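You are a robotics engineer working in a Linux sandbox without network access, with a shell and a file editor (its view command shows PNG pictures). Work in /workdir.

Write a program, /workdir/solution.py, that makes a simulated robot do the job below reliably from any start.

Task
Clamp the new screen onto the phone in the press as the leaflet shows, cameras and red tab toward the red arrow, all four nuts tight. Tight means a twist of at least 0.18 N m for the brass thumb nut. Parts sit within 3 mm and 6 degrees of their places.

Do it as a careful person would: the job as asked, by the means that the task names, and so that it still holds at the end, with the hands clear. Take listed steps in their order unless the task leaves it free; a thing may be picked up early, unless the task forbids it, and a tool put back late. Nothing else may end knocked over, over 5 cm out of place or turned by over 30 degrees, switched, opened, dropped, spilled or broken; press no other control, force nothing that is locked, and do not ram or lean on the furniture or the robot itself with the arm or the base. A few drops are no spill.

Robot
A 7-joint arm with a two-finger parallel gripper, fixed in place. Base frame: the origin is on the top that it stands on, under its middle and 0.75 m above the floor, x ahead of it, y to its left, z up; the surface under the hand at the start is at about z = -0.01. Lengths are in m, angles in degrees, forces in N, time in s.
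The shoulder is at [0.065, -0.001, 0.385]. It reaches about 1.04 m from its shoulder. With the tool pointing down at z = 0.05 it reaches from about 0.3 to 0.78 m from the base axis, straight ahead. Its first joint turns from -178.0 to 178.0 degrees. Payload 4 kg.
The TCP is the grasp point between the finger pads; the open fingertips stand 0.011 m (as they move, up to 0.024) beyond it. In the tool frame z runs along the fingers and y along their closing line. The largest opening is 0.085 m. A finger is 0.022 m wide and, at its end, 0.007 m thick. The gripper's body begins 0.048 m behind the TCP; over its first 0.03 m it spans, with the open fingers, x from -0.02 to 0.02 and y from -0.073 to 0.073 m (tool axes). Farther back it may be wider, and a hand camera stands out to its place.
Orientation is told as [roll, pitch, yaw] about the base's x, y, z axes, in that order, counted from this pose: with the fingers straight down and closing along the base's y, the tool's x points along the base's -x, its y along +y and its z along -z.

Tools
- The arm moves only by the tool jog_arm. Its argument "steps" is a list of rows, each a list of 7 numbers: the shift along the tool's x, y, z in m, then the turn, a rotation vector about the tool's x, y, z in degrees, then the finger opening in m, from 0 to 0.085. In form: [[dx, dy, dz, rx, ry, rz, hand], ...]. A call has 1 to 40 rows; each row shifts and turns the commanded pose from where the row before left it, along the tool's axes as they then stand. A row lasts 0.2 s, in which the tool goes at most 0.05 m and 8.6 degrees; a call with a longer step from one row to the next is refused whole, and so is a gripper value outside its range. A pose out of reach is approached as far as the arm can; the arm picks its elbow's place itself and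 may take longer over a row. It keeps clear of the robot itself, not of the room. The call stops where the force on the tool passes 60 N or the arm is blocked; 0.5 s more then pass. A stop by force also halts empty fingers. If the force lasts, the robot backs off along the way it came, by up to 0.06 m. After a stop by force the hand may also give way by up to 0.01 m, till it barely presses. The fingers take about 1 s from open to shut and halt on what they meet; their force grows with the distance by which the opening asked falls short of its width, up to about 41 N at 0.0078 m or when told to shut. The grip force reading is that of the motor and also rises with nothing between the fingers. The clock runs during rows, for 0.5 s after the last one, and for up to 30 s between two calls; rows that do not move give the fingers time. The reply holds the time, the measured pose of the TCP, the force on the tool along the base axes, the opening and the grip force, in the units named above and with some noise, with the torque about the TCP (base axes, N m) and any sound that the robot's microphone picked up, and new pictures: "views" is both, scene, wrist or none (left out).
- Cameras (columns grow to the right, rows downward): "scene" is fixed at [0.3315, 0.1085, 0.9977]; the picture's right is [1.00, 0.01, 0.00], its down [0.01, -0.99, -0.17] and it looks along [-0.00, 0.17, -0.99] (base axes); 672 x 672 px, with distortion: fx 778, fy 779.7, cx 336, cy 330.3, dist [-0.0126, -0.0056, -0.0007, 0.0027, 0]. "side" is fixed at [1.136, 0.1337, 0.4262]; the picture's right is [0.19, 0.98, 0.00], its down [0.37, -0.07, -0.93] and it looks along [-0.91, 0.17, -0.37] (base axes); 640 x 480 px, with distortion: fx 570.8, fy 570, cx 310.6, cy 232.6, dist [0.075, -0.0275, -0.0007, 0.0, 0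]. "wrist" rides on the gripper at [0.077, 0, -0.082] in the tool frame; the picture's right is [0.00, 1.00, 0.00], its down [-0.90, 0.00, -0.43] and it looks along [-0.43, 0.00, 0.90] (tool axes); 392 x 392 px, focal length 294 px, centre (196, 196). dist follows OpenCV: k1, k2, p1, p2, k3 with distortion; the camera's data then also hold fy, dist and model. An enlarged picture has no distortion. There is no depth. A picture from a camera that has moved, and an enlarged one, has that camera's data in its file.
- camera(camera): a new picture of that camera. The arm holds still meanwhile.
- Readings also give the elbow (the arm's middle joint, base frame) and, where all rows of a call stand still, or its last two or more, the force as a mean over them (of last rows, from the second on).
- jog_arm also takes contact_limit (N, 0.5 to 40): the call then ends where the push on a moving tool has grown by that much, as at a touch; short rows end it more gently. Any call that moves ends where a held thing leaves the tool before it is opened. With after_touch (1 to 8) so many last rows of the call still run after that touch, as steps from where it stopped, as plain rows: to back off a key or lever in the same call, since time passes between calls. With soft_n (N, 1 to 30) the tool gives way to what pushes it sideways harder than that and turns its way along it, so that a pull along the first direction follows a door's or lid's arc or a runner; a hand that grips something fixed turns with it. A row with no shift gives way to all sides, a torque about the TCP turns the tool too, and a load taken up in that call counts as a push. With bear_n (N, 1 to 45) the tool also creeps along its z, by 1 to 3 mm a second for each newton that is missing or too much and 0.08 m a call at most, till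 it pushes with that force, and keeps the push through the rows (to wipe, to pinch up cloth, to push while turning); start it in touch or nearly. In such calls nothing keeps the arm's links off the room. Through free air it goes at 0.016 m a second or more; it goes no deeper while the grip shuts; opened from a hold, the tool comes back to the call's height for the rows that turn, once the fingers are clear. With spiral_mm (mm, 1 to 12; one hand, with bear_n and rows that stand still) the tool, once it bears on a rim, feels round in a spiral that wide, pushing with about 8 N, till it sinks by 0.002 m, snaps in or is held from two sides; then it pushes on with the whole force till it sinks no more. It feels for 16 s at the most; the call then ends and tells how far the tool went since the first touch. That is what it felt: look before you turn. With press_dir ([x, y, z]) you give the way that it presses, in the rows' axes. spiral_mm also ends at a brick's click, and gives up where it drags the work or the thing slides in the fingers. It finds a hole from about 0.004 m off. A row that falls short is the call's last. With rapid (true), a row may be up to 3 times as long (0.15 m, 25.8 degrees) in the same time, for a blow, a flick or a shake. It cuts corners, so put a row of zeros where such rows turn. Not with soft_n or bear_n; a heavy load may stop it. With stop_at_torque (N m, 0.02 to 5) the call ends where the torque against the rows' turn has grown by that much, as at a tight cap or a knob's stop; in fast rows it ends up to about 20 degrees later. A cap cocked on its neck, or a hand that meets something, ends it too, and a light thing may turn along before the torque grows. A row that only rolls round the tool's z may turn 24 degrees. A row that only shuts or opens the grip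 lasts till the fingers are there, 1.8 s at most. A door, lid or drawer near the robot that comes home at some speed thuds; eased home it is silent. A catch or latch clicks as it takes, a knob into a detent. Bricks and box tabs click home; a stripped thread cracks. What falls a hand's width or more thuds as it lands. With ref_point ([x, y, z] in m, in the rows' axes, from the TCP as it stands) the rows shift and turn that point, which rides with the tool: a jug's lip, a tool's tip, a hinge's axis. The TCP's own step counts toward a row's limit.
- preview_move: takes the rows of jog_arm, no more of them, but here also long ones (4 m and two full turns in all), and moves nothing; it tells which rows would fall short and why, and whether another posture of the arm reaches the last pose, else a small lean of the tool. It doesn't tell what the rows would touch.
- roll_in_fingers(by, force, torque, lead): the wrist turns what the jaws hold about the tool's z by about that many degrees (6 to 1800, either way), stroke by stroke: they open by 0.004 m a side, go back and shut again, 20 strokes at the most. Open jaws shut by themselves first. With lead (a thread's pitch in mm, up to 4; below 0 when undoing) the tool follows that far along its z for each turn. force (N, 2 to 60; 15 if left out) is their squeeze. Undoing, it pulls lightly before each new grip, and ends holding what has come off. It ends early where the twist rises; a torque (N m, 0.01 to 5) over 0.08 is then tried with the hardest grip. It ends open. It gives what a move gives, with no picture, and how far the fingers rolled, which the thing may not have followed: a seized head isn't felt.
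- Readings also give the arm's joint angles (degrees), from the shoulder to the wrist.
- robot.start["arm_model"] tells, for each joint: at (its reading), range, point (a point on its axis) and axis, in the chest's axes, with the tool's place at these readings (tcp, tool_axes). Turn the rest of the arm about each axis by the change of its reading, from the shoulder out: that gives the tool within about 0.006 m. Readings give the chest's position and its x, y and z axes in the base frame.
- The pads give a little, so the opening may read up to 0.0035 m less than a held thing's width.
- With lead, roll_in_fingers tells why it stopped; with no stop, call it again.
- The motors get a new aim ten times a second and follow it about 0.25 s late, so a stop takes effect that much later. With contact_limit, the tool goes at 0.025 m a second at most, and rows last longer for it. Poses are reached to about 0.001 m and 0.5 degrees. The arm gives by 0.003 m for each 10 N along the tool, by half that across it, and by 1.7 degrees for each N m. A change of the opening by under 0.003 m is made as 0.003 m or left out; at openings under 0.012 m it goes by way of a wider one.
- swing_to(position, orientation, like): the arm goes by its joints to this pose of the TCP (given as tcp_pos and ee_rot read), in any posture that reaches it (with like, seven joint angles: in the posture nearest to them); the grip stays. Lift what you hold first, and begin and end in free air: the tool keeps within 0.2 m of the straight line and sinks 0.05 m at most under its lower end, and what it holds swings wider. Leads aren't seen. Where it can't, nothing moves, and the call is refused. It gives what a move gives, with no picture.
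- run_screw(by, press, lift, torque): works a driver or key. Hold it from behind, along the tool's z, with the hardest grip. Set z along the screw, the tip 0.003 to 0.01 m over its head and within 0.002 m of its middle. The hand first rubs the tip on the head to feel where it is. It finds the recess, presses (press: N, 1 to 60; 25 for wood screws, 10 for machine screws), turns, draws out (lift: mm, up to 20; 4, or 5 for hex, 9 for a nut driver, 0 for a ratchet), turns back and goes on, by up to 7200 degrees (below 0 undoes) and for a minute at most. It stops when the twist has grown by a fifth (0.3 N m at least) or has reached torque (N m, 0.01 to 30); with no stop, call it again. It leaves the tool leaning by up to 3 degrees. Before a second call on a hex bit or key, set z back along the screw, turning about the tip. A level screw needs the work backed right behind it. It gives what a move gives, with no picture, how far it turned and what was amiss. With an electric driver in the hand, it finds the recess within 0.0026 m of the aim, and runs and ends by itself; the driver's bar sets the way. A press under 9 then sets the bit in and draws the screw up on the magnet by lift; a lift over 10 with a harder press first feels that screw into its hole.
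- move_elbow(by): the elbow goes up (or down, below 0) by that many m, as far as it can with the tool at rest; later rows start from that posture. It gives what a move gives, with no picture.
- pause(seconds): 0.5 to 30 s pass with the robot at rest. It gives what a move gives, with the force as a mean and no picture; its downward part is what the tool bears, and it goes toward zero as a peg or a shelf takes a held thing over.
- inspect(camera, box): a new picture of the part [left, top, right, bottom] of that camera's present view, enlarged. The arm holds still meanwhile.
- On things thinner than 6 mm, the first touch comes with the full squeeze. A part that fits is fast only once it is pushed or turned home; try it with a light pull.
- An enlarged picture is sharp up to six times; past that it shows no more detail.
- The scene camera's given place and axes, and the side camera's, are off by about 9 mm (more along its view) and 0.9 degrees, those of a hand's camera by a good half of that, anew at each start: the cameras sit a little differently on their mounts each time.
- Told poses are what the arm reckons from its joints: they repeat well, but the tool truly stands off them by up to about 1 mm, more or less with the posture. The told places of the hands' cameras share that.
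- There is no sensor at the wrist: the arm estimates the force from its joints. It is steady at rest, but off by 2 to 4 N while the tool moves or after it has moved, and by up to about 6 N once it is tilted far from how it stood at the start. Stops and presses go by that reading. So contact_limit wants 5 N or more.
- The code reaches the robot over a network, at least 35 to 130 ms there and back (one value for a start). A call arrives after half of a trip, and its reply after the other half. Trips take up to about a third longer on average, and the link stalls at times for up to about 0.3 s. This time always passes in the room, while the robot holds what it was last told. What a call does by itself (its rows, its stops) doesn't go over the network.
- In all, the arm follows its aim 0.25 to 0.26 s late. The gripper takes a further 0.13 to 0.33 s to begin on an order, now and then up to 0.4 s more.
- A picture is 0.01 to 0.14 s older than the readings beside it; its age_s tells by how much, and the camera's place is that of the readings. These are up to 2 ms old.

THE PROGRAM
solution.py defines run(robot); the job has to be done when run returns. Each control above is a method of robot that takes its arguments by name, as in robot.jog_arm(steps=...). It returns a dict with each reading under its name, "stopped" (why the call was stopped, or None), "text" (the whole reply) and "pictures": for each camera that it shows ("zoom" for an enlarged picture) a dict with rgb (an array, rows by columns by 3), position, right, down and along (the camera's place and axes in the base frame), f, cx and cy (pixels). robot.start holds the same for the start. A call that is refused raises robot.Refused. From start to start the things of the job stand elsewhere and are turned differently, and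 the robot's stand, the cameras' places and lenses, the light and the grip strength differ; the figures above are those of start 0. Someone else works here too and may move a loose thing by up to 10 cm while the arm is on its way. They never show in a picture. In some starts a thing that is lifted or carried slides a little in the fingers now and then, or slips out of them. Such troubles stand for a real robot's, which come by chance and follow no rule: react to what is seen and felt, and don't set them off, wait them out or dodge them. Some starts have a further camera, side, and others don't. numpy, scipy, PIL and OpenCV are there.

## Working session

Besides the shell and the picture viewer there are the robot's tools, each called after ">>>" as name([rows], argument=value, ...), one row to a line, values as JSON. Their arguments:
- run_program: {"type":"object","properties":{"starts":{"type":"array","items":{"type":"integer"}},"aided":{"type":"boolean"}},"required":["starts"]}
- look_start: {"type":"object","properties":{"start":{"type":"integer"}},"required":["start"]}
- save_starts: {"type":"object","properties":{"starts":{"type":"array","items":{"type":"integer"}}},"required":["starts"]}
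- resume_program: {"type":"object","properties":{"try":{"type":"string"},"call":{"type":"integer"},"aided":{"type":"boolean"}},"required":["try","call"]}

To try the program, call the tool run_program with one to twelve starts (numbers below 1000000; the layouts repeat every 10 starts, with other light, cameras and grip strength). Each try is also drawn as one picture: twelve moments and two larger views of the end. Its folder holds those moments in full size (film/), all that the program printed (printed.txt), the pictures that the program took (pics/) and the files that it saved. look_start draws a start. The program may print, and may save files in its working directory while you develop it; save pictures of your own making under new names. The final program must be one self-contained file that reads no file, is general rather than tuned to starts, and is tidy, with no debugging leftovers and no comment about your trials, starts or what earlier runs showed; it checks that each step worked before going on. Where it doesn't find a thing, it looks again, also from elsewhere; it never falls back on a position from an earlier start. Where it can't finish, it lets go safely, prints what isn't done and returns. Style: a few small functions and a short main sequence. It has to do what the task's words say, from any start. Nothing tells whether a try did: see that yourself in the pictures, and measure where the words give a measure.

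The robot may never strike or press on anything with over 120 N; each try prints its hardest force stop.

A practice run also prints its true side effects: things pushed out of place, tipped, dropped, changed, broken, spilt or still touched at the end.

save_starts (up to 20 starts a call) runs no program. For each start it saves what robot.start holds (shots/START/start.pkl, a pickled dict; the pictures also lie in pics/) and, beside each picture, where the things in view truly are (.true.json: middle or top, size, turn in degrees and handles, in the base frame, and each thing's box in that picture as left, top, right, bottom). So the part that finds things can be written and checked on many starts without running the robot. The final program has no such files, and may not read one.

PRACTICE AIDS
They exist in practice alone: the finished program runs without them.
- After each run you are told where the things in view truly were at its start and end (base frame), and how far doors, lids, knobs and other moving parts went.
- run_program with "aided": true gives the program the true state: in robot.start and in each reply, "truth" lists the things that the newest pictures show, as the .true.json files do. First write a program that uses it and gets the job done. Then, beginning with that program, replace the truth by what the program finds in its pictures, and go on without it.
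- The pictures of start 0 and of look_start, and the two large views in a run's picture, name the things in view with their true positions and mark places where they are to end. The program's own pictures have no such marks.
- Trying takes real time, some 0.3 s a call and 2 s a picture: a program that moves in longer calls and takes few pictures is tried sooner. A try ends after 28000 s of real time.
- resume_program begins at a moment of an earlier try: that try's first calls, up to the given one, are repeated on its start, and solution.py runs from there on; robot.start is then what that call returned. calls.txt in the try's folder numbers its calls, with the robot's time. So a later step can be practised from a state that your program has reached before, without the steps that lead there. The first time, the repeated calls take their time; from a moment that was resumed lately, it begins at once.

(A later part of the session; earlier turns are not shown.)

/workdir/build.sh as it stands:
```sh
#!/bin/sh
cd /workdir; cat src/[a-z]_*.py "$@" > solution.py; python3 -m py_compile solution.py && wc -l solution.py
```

```bash
cd /workdir && sed -n 1,300p src/g_*.py
```

```text
# ---------------------------------------------------------------- finding and taking parts

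LOOKOUTS = [(-0.21, -0.02), (0, -0.13), (0, 0.1), (0.22, -0.03)]    # in the press's frame
LEAFLET_Y = 0.18                                                    # the leaflet stands beyond
MAT = 0.002                                                         # thickness of the mats under the rails
STAND_X, STAND_Y = 0.145, 0.23                                      # the robot's stand overhangs the table so far
FALLEN_TILTS = [(0, 0), (13, 0), (-13, 0), (26, 0), (-26, 0), (0, 25), (0, -25)]    # pitch, roll
FALLEN_LIFTS = range(-10, 60, 13)                                   # mm
CLOSE_TILTS = [(0, 0), (6, 0), (-6, 0), (0, 12), (0, -12), (12, 0), (-12, 0), (0, 24), (0, -24)]
GRASP_SHIFTS = [(0, 0), (0, 5), (0, 10), (10, 10), (-12, 0), (18, 15), (-25, 0), (20, 25), (30, 0), (-40, 0),
                (45, 10), (45, 25)]                                 # mm along the part, lean
NUT_SHIFTS = [(0, 0), (0, 12), (-6, 0), (6, 0)]


class Bench:
    """The press and what is known of the things round it."""

    def __init__(self, arm, press):
        self.arm, self.press = arm, press
        self.table = press[2, 3] - BED_HEIGHT
        self.clear = self.table + 0.13          # a height at which the tool passes over everything
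        self.latest = press @ frame(x=-0.1)     # where the next search begins
        self.fitted = []                        # kind and pose of each part that is in its place
        self.vacated = {}                       # for each flat part, the pose in which it first lay on its rails
        self.missed = []                        # where the present part could not be taken
        self.felt = []                          # where the fingertips met something as they went for it

    def travel(self, goal):
        self.arm.travel(goal, self.clear)

    def laid_out_height(self, kind):
        return self.table + kind.rest + kind.thickness

    def is_laid_out(self, kind, pose):
        return abs(pose[2, 3] - self.laid_out_height(kind)) < 7 * MM and tilt_of(pose) < 5

    def bite(self, kind, pose):
        """How deep to take a part: one that lies on other things by its own sides only, deeper after a miss."""
        if kind is TUMBLED_BAR and self.misses_at(pose) % 2 == 0:
            return kind.thickness - BAR.rest - MM       # with the fingertips just clear of any rail
        if pose[2, 3] < self.laid_out_height(kind) + 3 * MM:
            return kind.bite
        return min(kind.bite, max(kind.thickness, 6 * MM) + (2.5 * self.misses_at(pose) - 0.5) * MM)

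    def is_loose(self, kind, pose, margin=6 * MM):
        """Whether a pose is that of a part over the table, and neither fitted nor drawn on the leaflet."""
        return (pose is not None and (inv(self.press) @ pose)[1, 3] < LEAFLET_Y
                and corners(kind, pose)[:, 2].min() > self.table - margin
                and not any(other is kind and apart(pose, place) < 0.012 for other, place in self.fitted))

    def misses_at(self, pose):
        return sum(apart(pose, other) < 0.015 for other in self.missed)

    def obstacles(self):
        """Points on the press, on the fitted parts and on what the fingertips have met."""
        return np.vstack([carry(self.press, STUD_POINTS), carry(self.press, PRESS_EDGES[:, :3]), *self.felt,
                          *(carry(pose, kind.edges[:, :3]) for kind, pose in self.fitted)])


def corners(kind, pose):
    return box_corners(pose, kind.length / 2, kind.width / 2)


def under_stand(kind, pose):
    ends = corners(kind, pose)
    x, y, _ = np.linspace(ends[:2], ends[2:]).T
    return np.any((x < STAND_X) & (np.abs(y) < STAND_Y))


def outward(pose, by):
    """A pose shifted straight away from the robot."""
    return frame(*by * pose[:2, 3] / np.linalg.norm(pose[:2, 3])) @ pose


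def look_closely(arm, kind, guess):
    """The pose of a part that lies near a guess, or None, from a new enlarged picture."""
    view = arm.close_view(raised(guess, 4 * MM), kind.length / 2 + 0.02, kind.width / 2 + 0.02)
    if kind is TUMBLED_BAR:
        return next(iter(red_strips(view, guess, 0.03)), None)
    level, level_share = fit_part(view, kind, [raised(levelled(guess), z * MM) for z in (0, -3, 3)], askew=False)
    if level_share > 0.85:
        return level
    pose, share = fit_part(view, kind, [raised(guess, z * MM) @ frame(0, 0, 0, 0, *tilt)
                                        for tilt in CLOSE_TILTS for z in (0, 6, -6, 12, 18)], askew=True)
    if level_share > max(kind.least_share + 0.05, share - 0.08):
        return level
    return pose if share > kind.least_share else None


def look_around(bench, fallen):
    """Pictures from one lookout after another, each with its spot and whether to heed fallen parts in it."""
    arm = bench.arm
    spots = sorted((bench.press @ frame(*spot) for spot in LOOKOUTS), key=lambda spot: apart(spot, bench.latest))
    if fallen:
        spots.insert(0, frame(*bench.latest[:2, 3], bench.press[2, 3], yaw_of(bench.press)))
    arm.rise(bench.clear)
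    arm.straighten()
    for turn, spot in itertools.product((0, 35, -35), spots):
        lookout = viewpoint(spot, yaw_of(spot) + turn, 0.29)
        if arm.reaches(lookout):
            bench.travel(lookout)
            yield arm.view(), spot, fallen or turn != 0


def search(bench, kind, fallen):
    """Poses of the loose parts of a kind, the least missed and nearest first, from the first lookout that shows any."""
    for view, spot, thorough in look_around(bench, fallen):
        centre, radius = at_height(spot, bench.laid_out_height(kind)), 0.25 if kind is NUT else 0.2
        for lies in [(), (FALLEN_TILTS, FALLEN_LIFTS)][:1 + thorough]:
            exact = [look_closely(bench.arm, kind, pose) for pose in locate(view, kind, centre, radius, *lies)
                     if bench.is_loose(kind, pose, margin=0.02)]
            found = [pose for pose in exact if bench.is_loose(kind, pose) and bench.misses_at(pose) < 8]
            if found:
                return sorted(found, key=lambda pose: (bench.misses_at(pose), apart(pose, bench.press)))
    return []


def grasp(kind, turn=0, offset=0, lean=0, bite=None):
    """The tool's pose in a part's frame, turned, shifted along the part (mm) and leaning toward the camera."""
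    depth = (bite or kind.bite) - 0.011 * np.sin(np.radians(abs(lean)))
    return (frame(yaw=turn) @ frame(x=offset * MM, z=-depth, pitch=lean)
            @ frame(z=fingertip_lead(kind.width)) @ DOWNWARD)


def suits_press(hold):
    """Whether fingers that hold a part so pass between the studs."""
    return np.abs(carry(inv(hold), [[0, 0, 0.02], [0, 0, -0.03]])[:, 0]).max() < 0.013


def crowding(kind, part, way, points):
    """How much of the open hand's breadth, in 4 mm slices, meets the points as it is lowered round a part."""
    x, y, z = carry(inv(part @ way), points).T
    height = fingertip_lead(kind.width) - z
    beyond = np.abs(y) - kind.width / 2
    least_bite = min(kind.thickness - 2.5 * MM, 6 * MM)
    met = ((carry(inv(part), points)[:, 2] > -least_bite) & (height > 0) & (beyond > -4 * MM)
           & (beyond < np.interp(height, [0, 0.02, 0.045], [0.0135, 0.018, 0.041]))
           & (np.abs(x) < np.interp(height, [0.035, 0.045], [0.016, 0.023])))
    return len(np.unique(x[met] // (4 * MM)))


def clears_leaflet(bench, tool):
    return carry(inv(bench.press) @ tool, [0.1, 0, -0.08])[1] < LEAFLET_Y + 0.02


def within_reach(bench, tool):
    """Whether the tool can be lowered to a pose, with a margin downward and toward the robot's base."""
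    return bench.arm.reaches(at_height(tool, bench.clear), tool, raised(outward(tool, -4 * MM), -4 * MM))


def choose_grasp(bench, kind, part, others):
    """The least crowded, most central, upright and untwisted way to take a part that the arm has room for."""
    turns = sorted(range(0, 360, 15), key=lambda turn: abs(wrap(yaw_of(part) + turn - yaw_of(bench.press))))
    if kind in (NUT, TUMBLED_NUT):
        choices = sorted(((turn, offset, lean) for offset, lean in NUT_SHIFTS for turn in turns),
                         key=lambda choice: kind is TUMBLED_NUT and choice[0] % 90 > 0)
    else:
        choices = [(turn, offset, lean) for turn in turns if turn % 180 == 0 for offset, lean in GRASP_SHIFTS]
    ways = [grasp(kind, *choice, bench.bite(kind, part)) for choice in choices]
    neighbours = np.reshape([carry(other, kind.edges[:, :3]) for other in others], (-1, 3))
    for way in sorted(ways, key=lambda way: (crowding(kind, part, way, neighbours), not suits_press(inv(way)))):
        if (not crowding(kind, part, way, bench.obstacles()) and clears_leaflet(bench, part @ way)
                and within_reach(bench, part @ way)):
            return way
    bench.felt = []
    raise Trouble(f"the {kind.name} is out of reach")


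def hover_over(bench, kind, part, others):
    """Bring the open hand over a part and measure it from there; returns its pose and the grasp."""
    if bench.is_laid_out(kind, part):
        part = at_height(levelled(part), bench.laid_out_height(kind))
    for _ in range(3):
        way = choose_grasp(bench, kind, part, others)
        if kind is NUT:
            turn = frame(yaw=yaw_of(way))
            part, way = part @ turn, inv(turn) @ way
        bench.travel(part @ frame(z=kind.bite + 0.02) @ way)
        if kind is TUMBLED_NUT:
            return part, way                # its silhouette tells less from here than from the lookout
        guess, part = part, look_closely(bench.arm, kind, part)
        if not bench.is_loose(kind, part):
            break
        if np.abs(corners(kind, part) - corners(kind, guess)).max() < 4 * MM:
            return part, way
    raise Trouble(f"the {kind.name} is not where it was seen")


def make_room(bench, kind, part, way):
    """Run the open fingers gently in from a part's end, which pushes back a neighbour that lies too close."""
    arm, lift = bench.arm, bench.bite(kind, part) - 6 * MM
    path = [part @ frame(x=np.sign(way[0, 3]) * out, z=lift + up) @ way
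            for out, up in ((0.04, 0.025), (0.04, 0), (-0.005, 0))]
    if arm.reaches(*path) and not all(arm.lower(tool, force=11) for tool in path):
        arm.rise(path[0][2, 3])


def reach_down(bench, kind, part, way):
    """Feel with the open fingers how deep they can go round a part; returns the grasp that this allows."""
    arm = bench.arm
    swing = fingertip_lead(kind.width) - fingertip_lead(arm.opening)
    arm.move(part @ frame(z=kind.bite + 0.004) @ way, step=0.01)
    if not arm.lower(part @ frame(z=-swing) @ way):
        short = (inv(part) @ arm.pose)[2, 3] - way[2, 3] + swing + 0.5 * MM
        if short > bench.bite(kind, part) - 1.5 * MM:
            tips = arm.pose @ frame(z=fingertip_lead(arm.opening))
            bench.felt += [box_corners(tips, along, arm.opening / 2) for along in (0, 0.022)]
            raise Trouble(f"the fingers met something on the way to the {kind.name}")
        way = frame(z=max(0, short)) @ way
    arm.move(part @ way)
    return way


def pick_up(bench, kind, part, others):
    """Take a part and lift it a little, out from under the robot's stand; returns its pose in the tool frame."""
    arm = bench.arm
    arm.opening = kind.width + 2 * kind.play + MM
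    part, way = hover_over(bench, kind, part, others)
    if (bench.felt or others) and abs(way[0, 3]) > 0.035:
        make_room(bench, kind, part, way)
    way = reach_down(bench, kind, part, way)
    arm.grip(0)
    if not arm.holds(kind):
        raise Trouble(f"the fingers missed the {kind.name}")
    if kind.width == PLATE.width and bench.is_laid_out(kind, part):
        bench.vacated.setdefault(kind, part)
    hold = inv(way) @ frame(x=-(inv(part) @ arm.pose @ inv(way))[0, 3])
    if under_stand(kind, part):
        arm.rise(arm.aim[2, 3] + 0.02)
        part = arm.aim @ hold
        while under_stand(kind, part):
            part = outward(part, 0.01)
        arm.move(part @ inv(hold), step=0.015)
    return hold


def take(bench, kind, part, *others):
    """Pick a part up, keeping count of the misses."""
    try:
        hold = pick_up(bench, kind, part, others)
    finally:
        bench.missed.append(part)
    bench.missed, bench.felt = [], []
    return hold


def let_go(bench):
    bench.arm.release()
    bench.arm.rise(bench.clear)


def put_down(bench, kind):
    """Lower what the fingers hold till it rests on something, and let go."""
    if bench.arm.holds(kind):
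        bench.arm.lower(at_height(bench.arm.aim, bench.table), step=3 * MM)
    let_go(bench)


def go_aside(bench, kind, hold, source):
    """Carry the held part over vacated rails where it can be taken by its middle, else over where it lay."""
    rails = (raised(pose, kind.thickness - other.thickness) @ frame(yaw=turn)
             for other, pose in reversed(bench.vacated.items()) if kind is not NUT for turn in (0, 180))
    spot = next((spot for spot in rails if not under_stand(kind, spot) and within_reach(bench, spot @ inv(hold))
                 and within_reach(bench, spot @ grasp(kind, lean=5))), source)
    bench.travel(raised(spot @ inv(hold), 0.015))


def set_down_tipped(bench, upright):
    """Set down what the leaning hand holds, draw the fingers out along themselves and bring them upright."""
    arm = bench.arm
    arm.lower(at_height(arm.aim, bench.table), step=3 * MM)
    arm.release()
    arm.move(arm.aim @ frame(z=-0.03), step=0.01)
    arm.move(raised(upright, 0.02))
    bench.latest = upright


def lay_flat(bench, bar):
    """Lay a tumbled bar on vacated rails; one that is held on its edge is tipped over as it is set down."""
    arm = bench.arm
    hold = take(bench, TUMBLED_BAR, bar)
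    go_aside(bench, TUMBLED_BAR, hold, arm.pose @ hold)
    upright = arm.aim
    if arm.reading["width"] < TUMBLED_BAR.width:
        tipped = sorted((upright @ hold @ frame(roll=roll) @ inv(hold) for roll in (40, -40)),
                        key=lambda tool: (inv(bench.press) @ tool)[1, 3])
        arm.move(next((tool for tool in tipped if arm.reaches(tool, raised(tool, -0.02))), upright))
    set_down_tipped(bench, upright)


def right_bar(bench):
    """Look where a bar was lost; true if it leaned or lay on its edge beside the press, and was laid down anew."""
    for view, spot, _ in itertools.islice(look_around(bench, fallen=True), 1):
        for bar in red_strips(view, at_height(spot, bench.laid_out_height(TUMBLED_BAR)), 0.2):
            if apart(bar, bench.press) > 0.09 and bench.is_loose(TUMBLED_BAR, bar) and bench.misses_at(bar) < 6:
                seen = look_closely(bench.arm, BAR, bar)
                if seen is None or tilt_of(seen) > 5 or bench.misses_at(bar) > 1:
                    lay_flat(bench, bar)
```

```bash
cd /workdir && sed -n 301,600p src/g_*.py
```

```text
                    return True
    return False


def tipping_poses(bench, hold):
    """Tool poses between vacated rails: to lay the held nut down, to take it across its head, and to tip it."""
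    for rails in sorted(bench.vacated.values(), key=lambda pose: (inv(bench.press) @ pose)[1, 3]):
        spot = frame(*rails[:2, 3], bench.laid_out_height(TUMBLED_NUT) + MAT, yaw_of(bench.press) + 90)
        poses = [spot @ way for way in (inv(hold), grasp(TUMBLED_NUT, lean=15), grasp(TUMBLED_NUT, lean=-58))]
        if (not under_stand(PLATE, spot) and clears_leaflet(bench, poses[1])
                and bench.arm.reaches(at_height(poses[0], bench.clear), *poses)):
            return poses
    raise Trouble("there is no room to stand a nut up")


def tip_nut(bench, nut):
    """Tip a nut from its head onto its side, or from its side onto its boss."""
    arm = bench.arm
    laid, across, tipped = tipping_poses(bench, take(bench, TUMBLED_NUT, nut))
    bench.travel(raised(laid, 0.015))
    put_down(bench, TUMBLED_NUT)
    arm.opening = NUT.width + 0.012
    bench.travel(raised(across, 0.03))
    arm.lower(across)
    arm.grip(0)
    arm.move(raised(across, 0.02), step=0.01)
    arm.move(raised(tipped, 0.02))
    set_down_tipped(bench, raised(across, 0.02))


def supported(bench, view, pose):
    """A pose seen as if on the table, brought up its line of sight if the pressure plate or the bed lies there."""
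    for half_sizes, height in (((0.062, 0.029), STACK_TOP), ((0.09, 0.064), 0)):
        lifted, = along_sight(view, pose, [(BED_HEIGHT + height) / MM])
        if np.all(np.abs(inv(bench.press) @ lifted)[:2, 3] < half_sizes):
            return lifted
    return pose


def find_tumbled_nut(bench):
    """The pose of the loose nut, on its side or its head, that lies nearest to the latest mishap, or None."""
    arm = bench.arm
    for view, spot, _ in look_around(bench, fallen=True):
        for guess in sorted(brass_spots(view, at_height(spot, bench.laid_out_height(TUMBLED_NUT)), 0.2),
                            key=lambda guess: apart(guess, bench.latest)):
            guess = supported(bench, view, guess)
            if bench.is_loose(NUT, guess) and all(
                    view.apart(guess, place) > 0.02 for kind, place in bench.fitted if kind is NUT):
                lookout = viewpoint(guess, yaw_of(guess), 0.25)
                if arm.reaches(lookout):
                    bench.travel(lookout)
                nut = match_tumbled_nut(arm.close_view(guess, 0.045, 0.045), guess)
                if nut is not None:
                    return nut
    return None


def right_nut(bench):
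    """True if a tumbled nut was found and tipped toward upright."""
    nut = find_tumbled_nut(bench)
    if nut is not None:
        tip_nut(bench, nut)
    return nut is not None


# ---------------------------------------------------------------- putting parts in the press

NUDGES = [(0, 0), (0, 0), (-1, 0), (1, 0), (0, 1), (0, -1), (-2, 0), (2, 0)]    # in steps of 0.8 mm


def measure_hold(arm, kind, hold, least_share=0.55):
    """A held part's pose in the tool frame: it can slide and swing between the flat fingers."""
    if not arm.holds(kind):
        raise Trouble(f"the {kind.name} slipped out")
    view = arm.close_view(arm.pose @ hold, kind.length / 2 + 0.016, kind.width / 2 + 0.016)
    squeeze = arm.reading["width"] / kind.width if kind in (CUSHION, PAD) else 1
    guesses = [arm.pose @ hold @ frame(z=z * MM, pitch=pitch)
               for pitch in ([0] if kind is NUT else [0, 6, -6, 12, -12, 18, -18]) for z in (0, -4, -8, 4)]
    seen, share = best_fit(view, guesses, kind.edges * [1, squeeze, 1, 1, 1, 1],
                           [3, 0.7, 5, *([0.02, 0.02] if kind is NUT else [0.3, 3]), 0.02])
    if share < least_share:
        raise Trouble(f"the {kind.name} has shifted in the fingers")
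    return inv(arm.pose) @ seen


def easiest(bench, kind, hold, place):
    """Of the ways round that a part may lie in its place, the one that twists the wrist least."""
    turns = {NUT: range(0, 360, 90), PHONE: [0], SCREEN: [0]}.get(kind, [0, 180])
    return min((place @ frame(yaw=turn) for turn in turns),
               key=lambda pose: abs(bench.arm.wrist_angle(pose @ inv(hold))))


def bring_over(bench, kind, hold, place):
    """Carry the held part over its place, low: flat parts come in between the studs if they can."""
    arm = bench.arm
    x = (inv(bench.press) @ arm.pose @ hold)[0, 3]
    if kind in (BAR, NUT) or abs(x) < 0.13:
        over = at_height(place, bench.press[2, 3] + STUD_TOP + 0.018 + kind.thickness) @ inv(hold)
        arm.travel(over, max(over[2, 3], arm.aim[2, 3] + 0.03))
    else:
        over = at_height(place, bench.press[2, 3] + GUIDE_TOP + 0.015 + kind.thickness) @ inv(hold)
        arm.travel(frame(*np.sign(x) * 0.13 * bench.press[:3, 0]) @ over, over[2, 3])
        arm.move(over, rest=1)


def insert(bench, kind, hold, place):
    """Lower the held part between the guides or over the studs, till it or the fingertips land."""
    arm = bench.arm
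    rim = bench.press[2, 3] + (STUD_TOP if kind in (BAR, NUT) else GUIDE_TOP)
    for nudge in NUDGES:
        hold = measure_hold(arm, kind, hold)
        if not suits_press(hold):
            raise Trouble(f"the {kind.name} has shifted in the fingers")
        goal = place @ frame(*np.multiply(nudge, 0.8 * MM))
        arm.move(at_height(goal, rim + kind.thickness + 4 * MM) @ inv(hold), step=0.01)
        arm.lower(raised(goal, -1.5 * MM) @ inv(hold), step=2.5 * MM, force=9)
        hold = measure_hold(arm, kind, hold, least_share=0)     # down here the guides hide much of it
        heights = corners(kind, arm.pose @ hold)[:, 2]
        tips_below = max(0, fingertip_lead(kind.width) - hold[2, 3] - kind.thickness)
        if heights.max() < place[2, 3] + tips_below + 3 * MM and np.ptp(heights) < 5 * MM:
            return
        arm.rise(arm.aim[2, 3] + rim + kind.thickness + 8 * MM - heights.min())
    raise Trouble(f"the {kind.name} does not go in")


def carry_in(bench, kind, place, part, *others):
    """One try at bringing a part to its place."""
    hold = take(bench, kind, part, *others)
    source = bench.arm.pose @ hold
    try:
        if not suits_press(hold):
            raise Trouble(f"the {kind.name} could not be taken by its middle")
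        place = easiest(bench, kind, hold, place)
        bring_over(bench, kind, hold, place)
        insert(bench, kind, hold, place)
    except Trouble:
        if bench.arm.holds(kind):
            go_aside(bench, kind, measure_hold(bench.arm, kind, hold), source)
        raise
    let_go(bench)


def look_at(bench, kind, place):
    """The pose of the part in or near a place, or None, as seen from above."""
    bench.travel(frame(*place[:2, 3], bench.clear, yaw_of(bench.arm.aim)) @ DOWNWARD)
    return look_closely(bench.arm, kind, place)


def is_seated(kind, part, place):
    return (part is not None and apart(part, place) < 3 * MM
            and np.abs(corners(kind, part) - corners(kind, place)).max() < 3.5 * MM)


def find_next(bench, kind, astray, retrying):
    """The poses of the parts to go for; none if a tumbled one has just been turned and has to be sought anew."""
    if astray is not None and bench.misses_at(astray) < 3:
        return [astray]
    if kind is BAR and retrying and right_bar(bench):
        return []
    if kind is NUT and len(bench.missed) % 4 == 3 and right_nut(bench):
        return []
    parts = search(bench, kind, fallen=retrying)
    if parts or kind is NUT and right_nut(bench):
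        return parts
    raise Lost(f"no loose {kind.name} was found")


def fit(bench, kind, place):
    """Bring a part to its place, beginning anew after a miss or a slip."""
    astray, reason = None, f"the {kind.name} does not come upright"
    for attempt in range(16):
        try:
            parts, astray = find_next(bench, kind, astray, retrying=attempt > 0), None
            if not parts:
                continue
            bench.latest = parts[0]
            carry_in(bench, kind, place, *parts)
            reason = f"the {kind.name} is not seated"
        except Lost:
            raise
        except Trouble as trouble:
            reason = trouble
            put_down(bench, kind)
        stopped_at = bench.arm.pose
        astray = look_at(bench, kind, place) if apart(stopped_at, place) < 0.06 else None
        if is_seated(kind, astray, place):
            bench.fitted.append((kind, place))
            return
        bench.latest = stopped_at
    raise Trouble(reason)


# ---------------------------------------------------------------- turning the nuts

TORQUE = 0.3        # N m, with a margin over the 0.18 asked for


def met_torque(stop):
    """Whether a roll ended at the torque asked for, or slipped at one that is safely enough."""
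    slipped_at = re.search(r"([\d.]+) N m", stop)
    return "torque asked for" in stop or bool(slipped_at) and float(slipped_at[1]) >= 0.22


def turn_nut(bench, nut, by, squeeze):
    """Turn the nut at a pose clockwise by an angle or until it is tight; true if it is."""
    arm = bench.arm
    arm.opening = NUT.width + 0.012
    way = raised(grasp(NUT), 2 * MM)
    bench.travel(raised(nut @ way, 0.02))
    turned, stop = 0.0, ""
    while by - turned > 20 and not stop:
        if not arm.lower(raised(frame(*nut[:3, 3], yaw_of(arm.aim)), -turned / 360 * PITCH * MM) @ way):
            raise Trouble("the fingers met something on the way to a nut")
        arm.take(arm.robot.roll_in_fingers(by=min(1800, by - turned), force=squeeze, torque=TORQUE, lead=PITCH))
        arm.aim, arm.opening = arm.pose, arm.reading["width"]
        turned, stop = turned + max(20, arm.reading["fingers rolled"]), arm.reading["stopped"] or ""
    arm.rise(bench.clear)
    return met_torque(stop)


def tighten_all(bench, nuts):
    """Go round the nuts at least three times, since each one eases the others, till all have been tight twice."""
    times_tight = np.zeros(len(nuts))
    for lap in range(7):
        times_tight += [turn_nut(bench, nut, 300 if times else 700, squeeze=60)
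                        for nut, times in zip(nuts, times_tight)]
        if lap >= 2 and times_tight.min() >= 2:
            return
    raise Trouble("the nuts do not come tight")


# ---------------------------------------------------------------- the job

def assemble(arm, to_do):
    press = measure_press(arm, search_press(arm))
    bench = Bench(arm, press)
    height = 0.0
    for kind in (CUSHION, PHONE, SCREEN, PAD, PLATE):
        height += kind.thickness
        fit(bench, kind, press @ frame(z=height))
        to_do.pop(0)
    height += BAR.thickness
    for x in (STUD_X, -STUD_X):
        fit(bench, BAR, press @ frame(x=x, z=height, yaw=90))
    to_do.pop(0)
    nuts = []
    free_run = (THREAD_START - height) / MM / PITCH * 360
    for side, extra in ((1, -180), (-1, 180)):
        for x in (side * STUD_X, -side * STUD_X):
            place = press @ frame(x, side * STUD_Y, THREAD_START + NUT.thickness)
            fit(bench, NUT, place)
            turn_nut(bench, place, free_run + extra, squeeze=15)
            nuts.append(at_height(place, press[2, 3] + height + NUT.thickness))
    to_do.pop(0)
    tighten_all(bench, nuts)
    bench.travel(viewpoint(press, yaw_of(press), 0.22))
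    if not all(is_seated(NUT, look_closely(arm, NUT, nut), nut) for nut in nuts):
        raise Trouble("a nut is tight but not down on its bar")
    to_do.pop(0)


def withdraw(arm):
    """Set down whatever the fingers still hold, and take the hand away upward."""
    with contextlib.suppress(Trouble, arm.robot.Refused):
        if arm.opening == 0 and arm.reading["width"] > 5 * MM:
            arm.lower(raised(arm.aim, -0.15), step=3 * MM)
        arm.release()
        arm.rise(0.2)


def run(robot):
    to_do = ["cushion", "phone", "screen", "pad", "plate", "bars", "nuts", "tightening"]
    arm = Arm(robot)
    try:
        assemble(arm, to_do)
    except (Trouble, robot.Refused) as trouble:
        withdraw(arm)
        print(f"Stopped because {trouble}. Not done: {', '.join(to_do)}.")
    else:
        print("The screen is clamped and all four nuts are tight.")
```

```bash
cd /workdir && ./build.sh debug.py
```

```text
1350 solution.py
```

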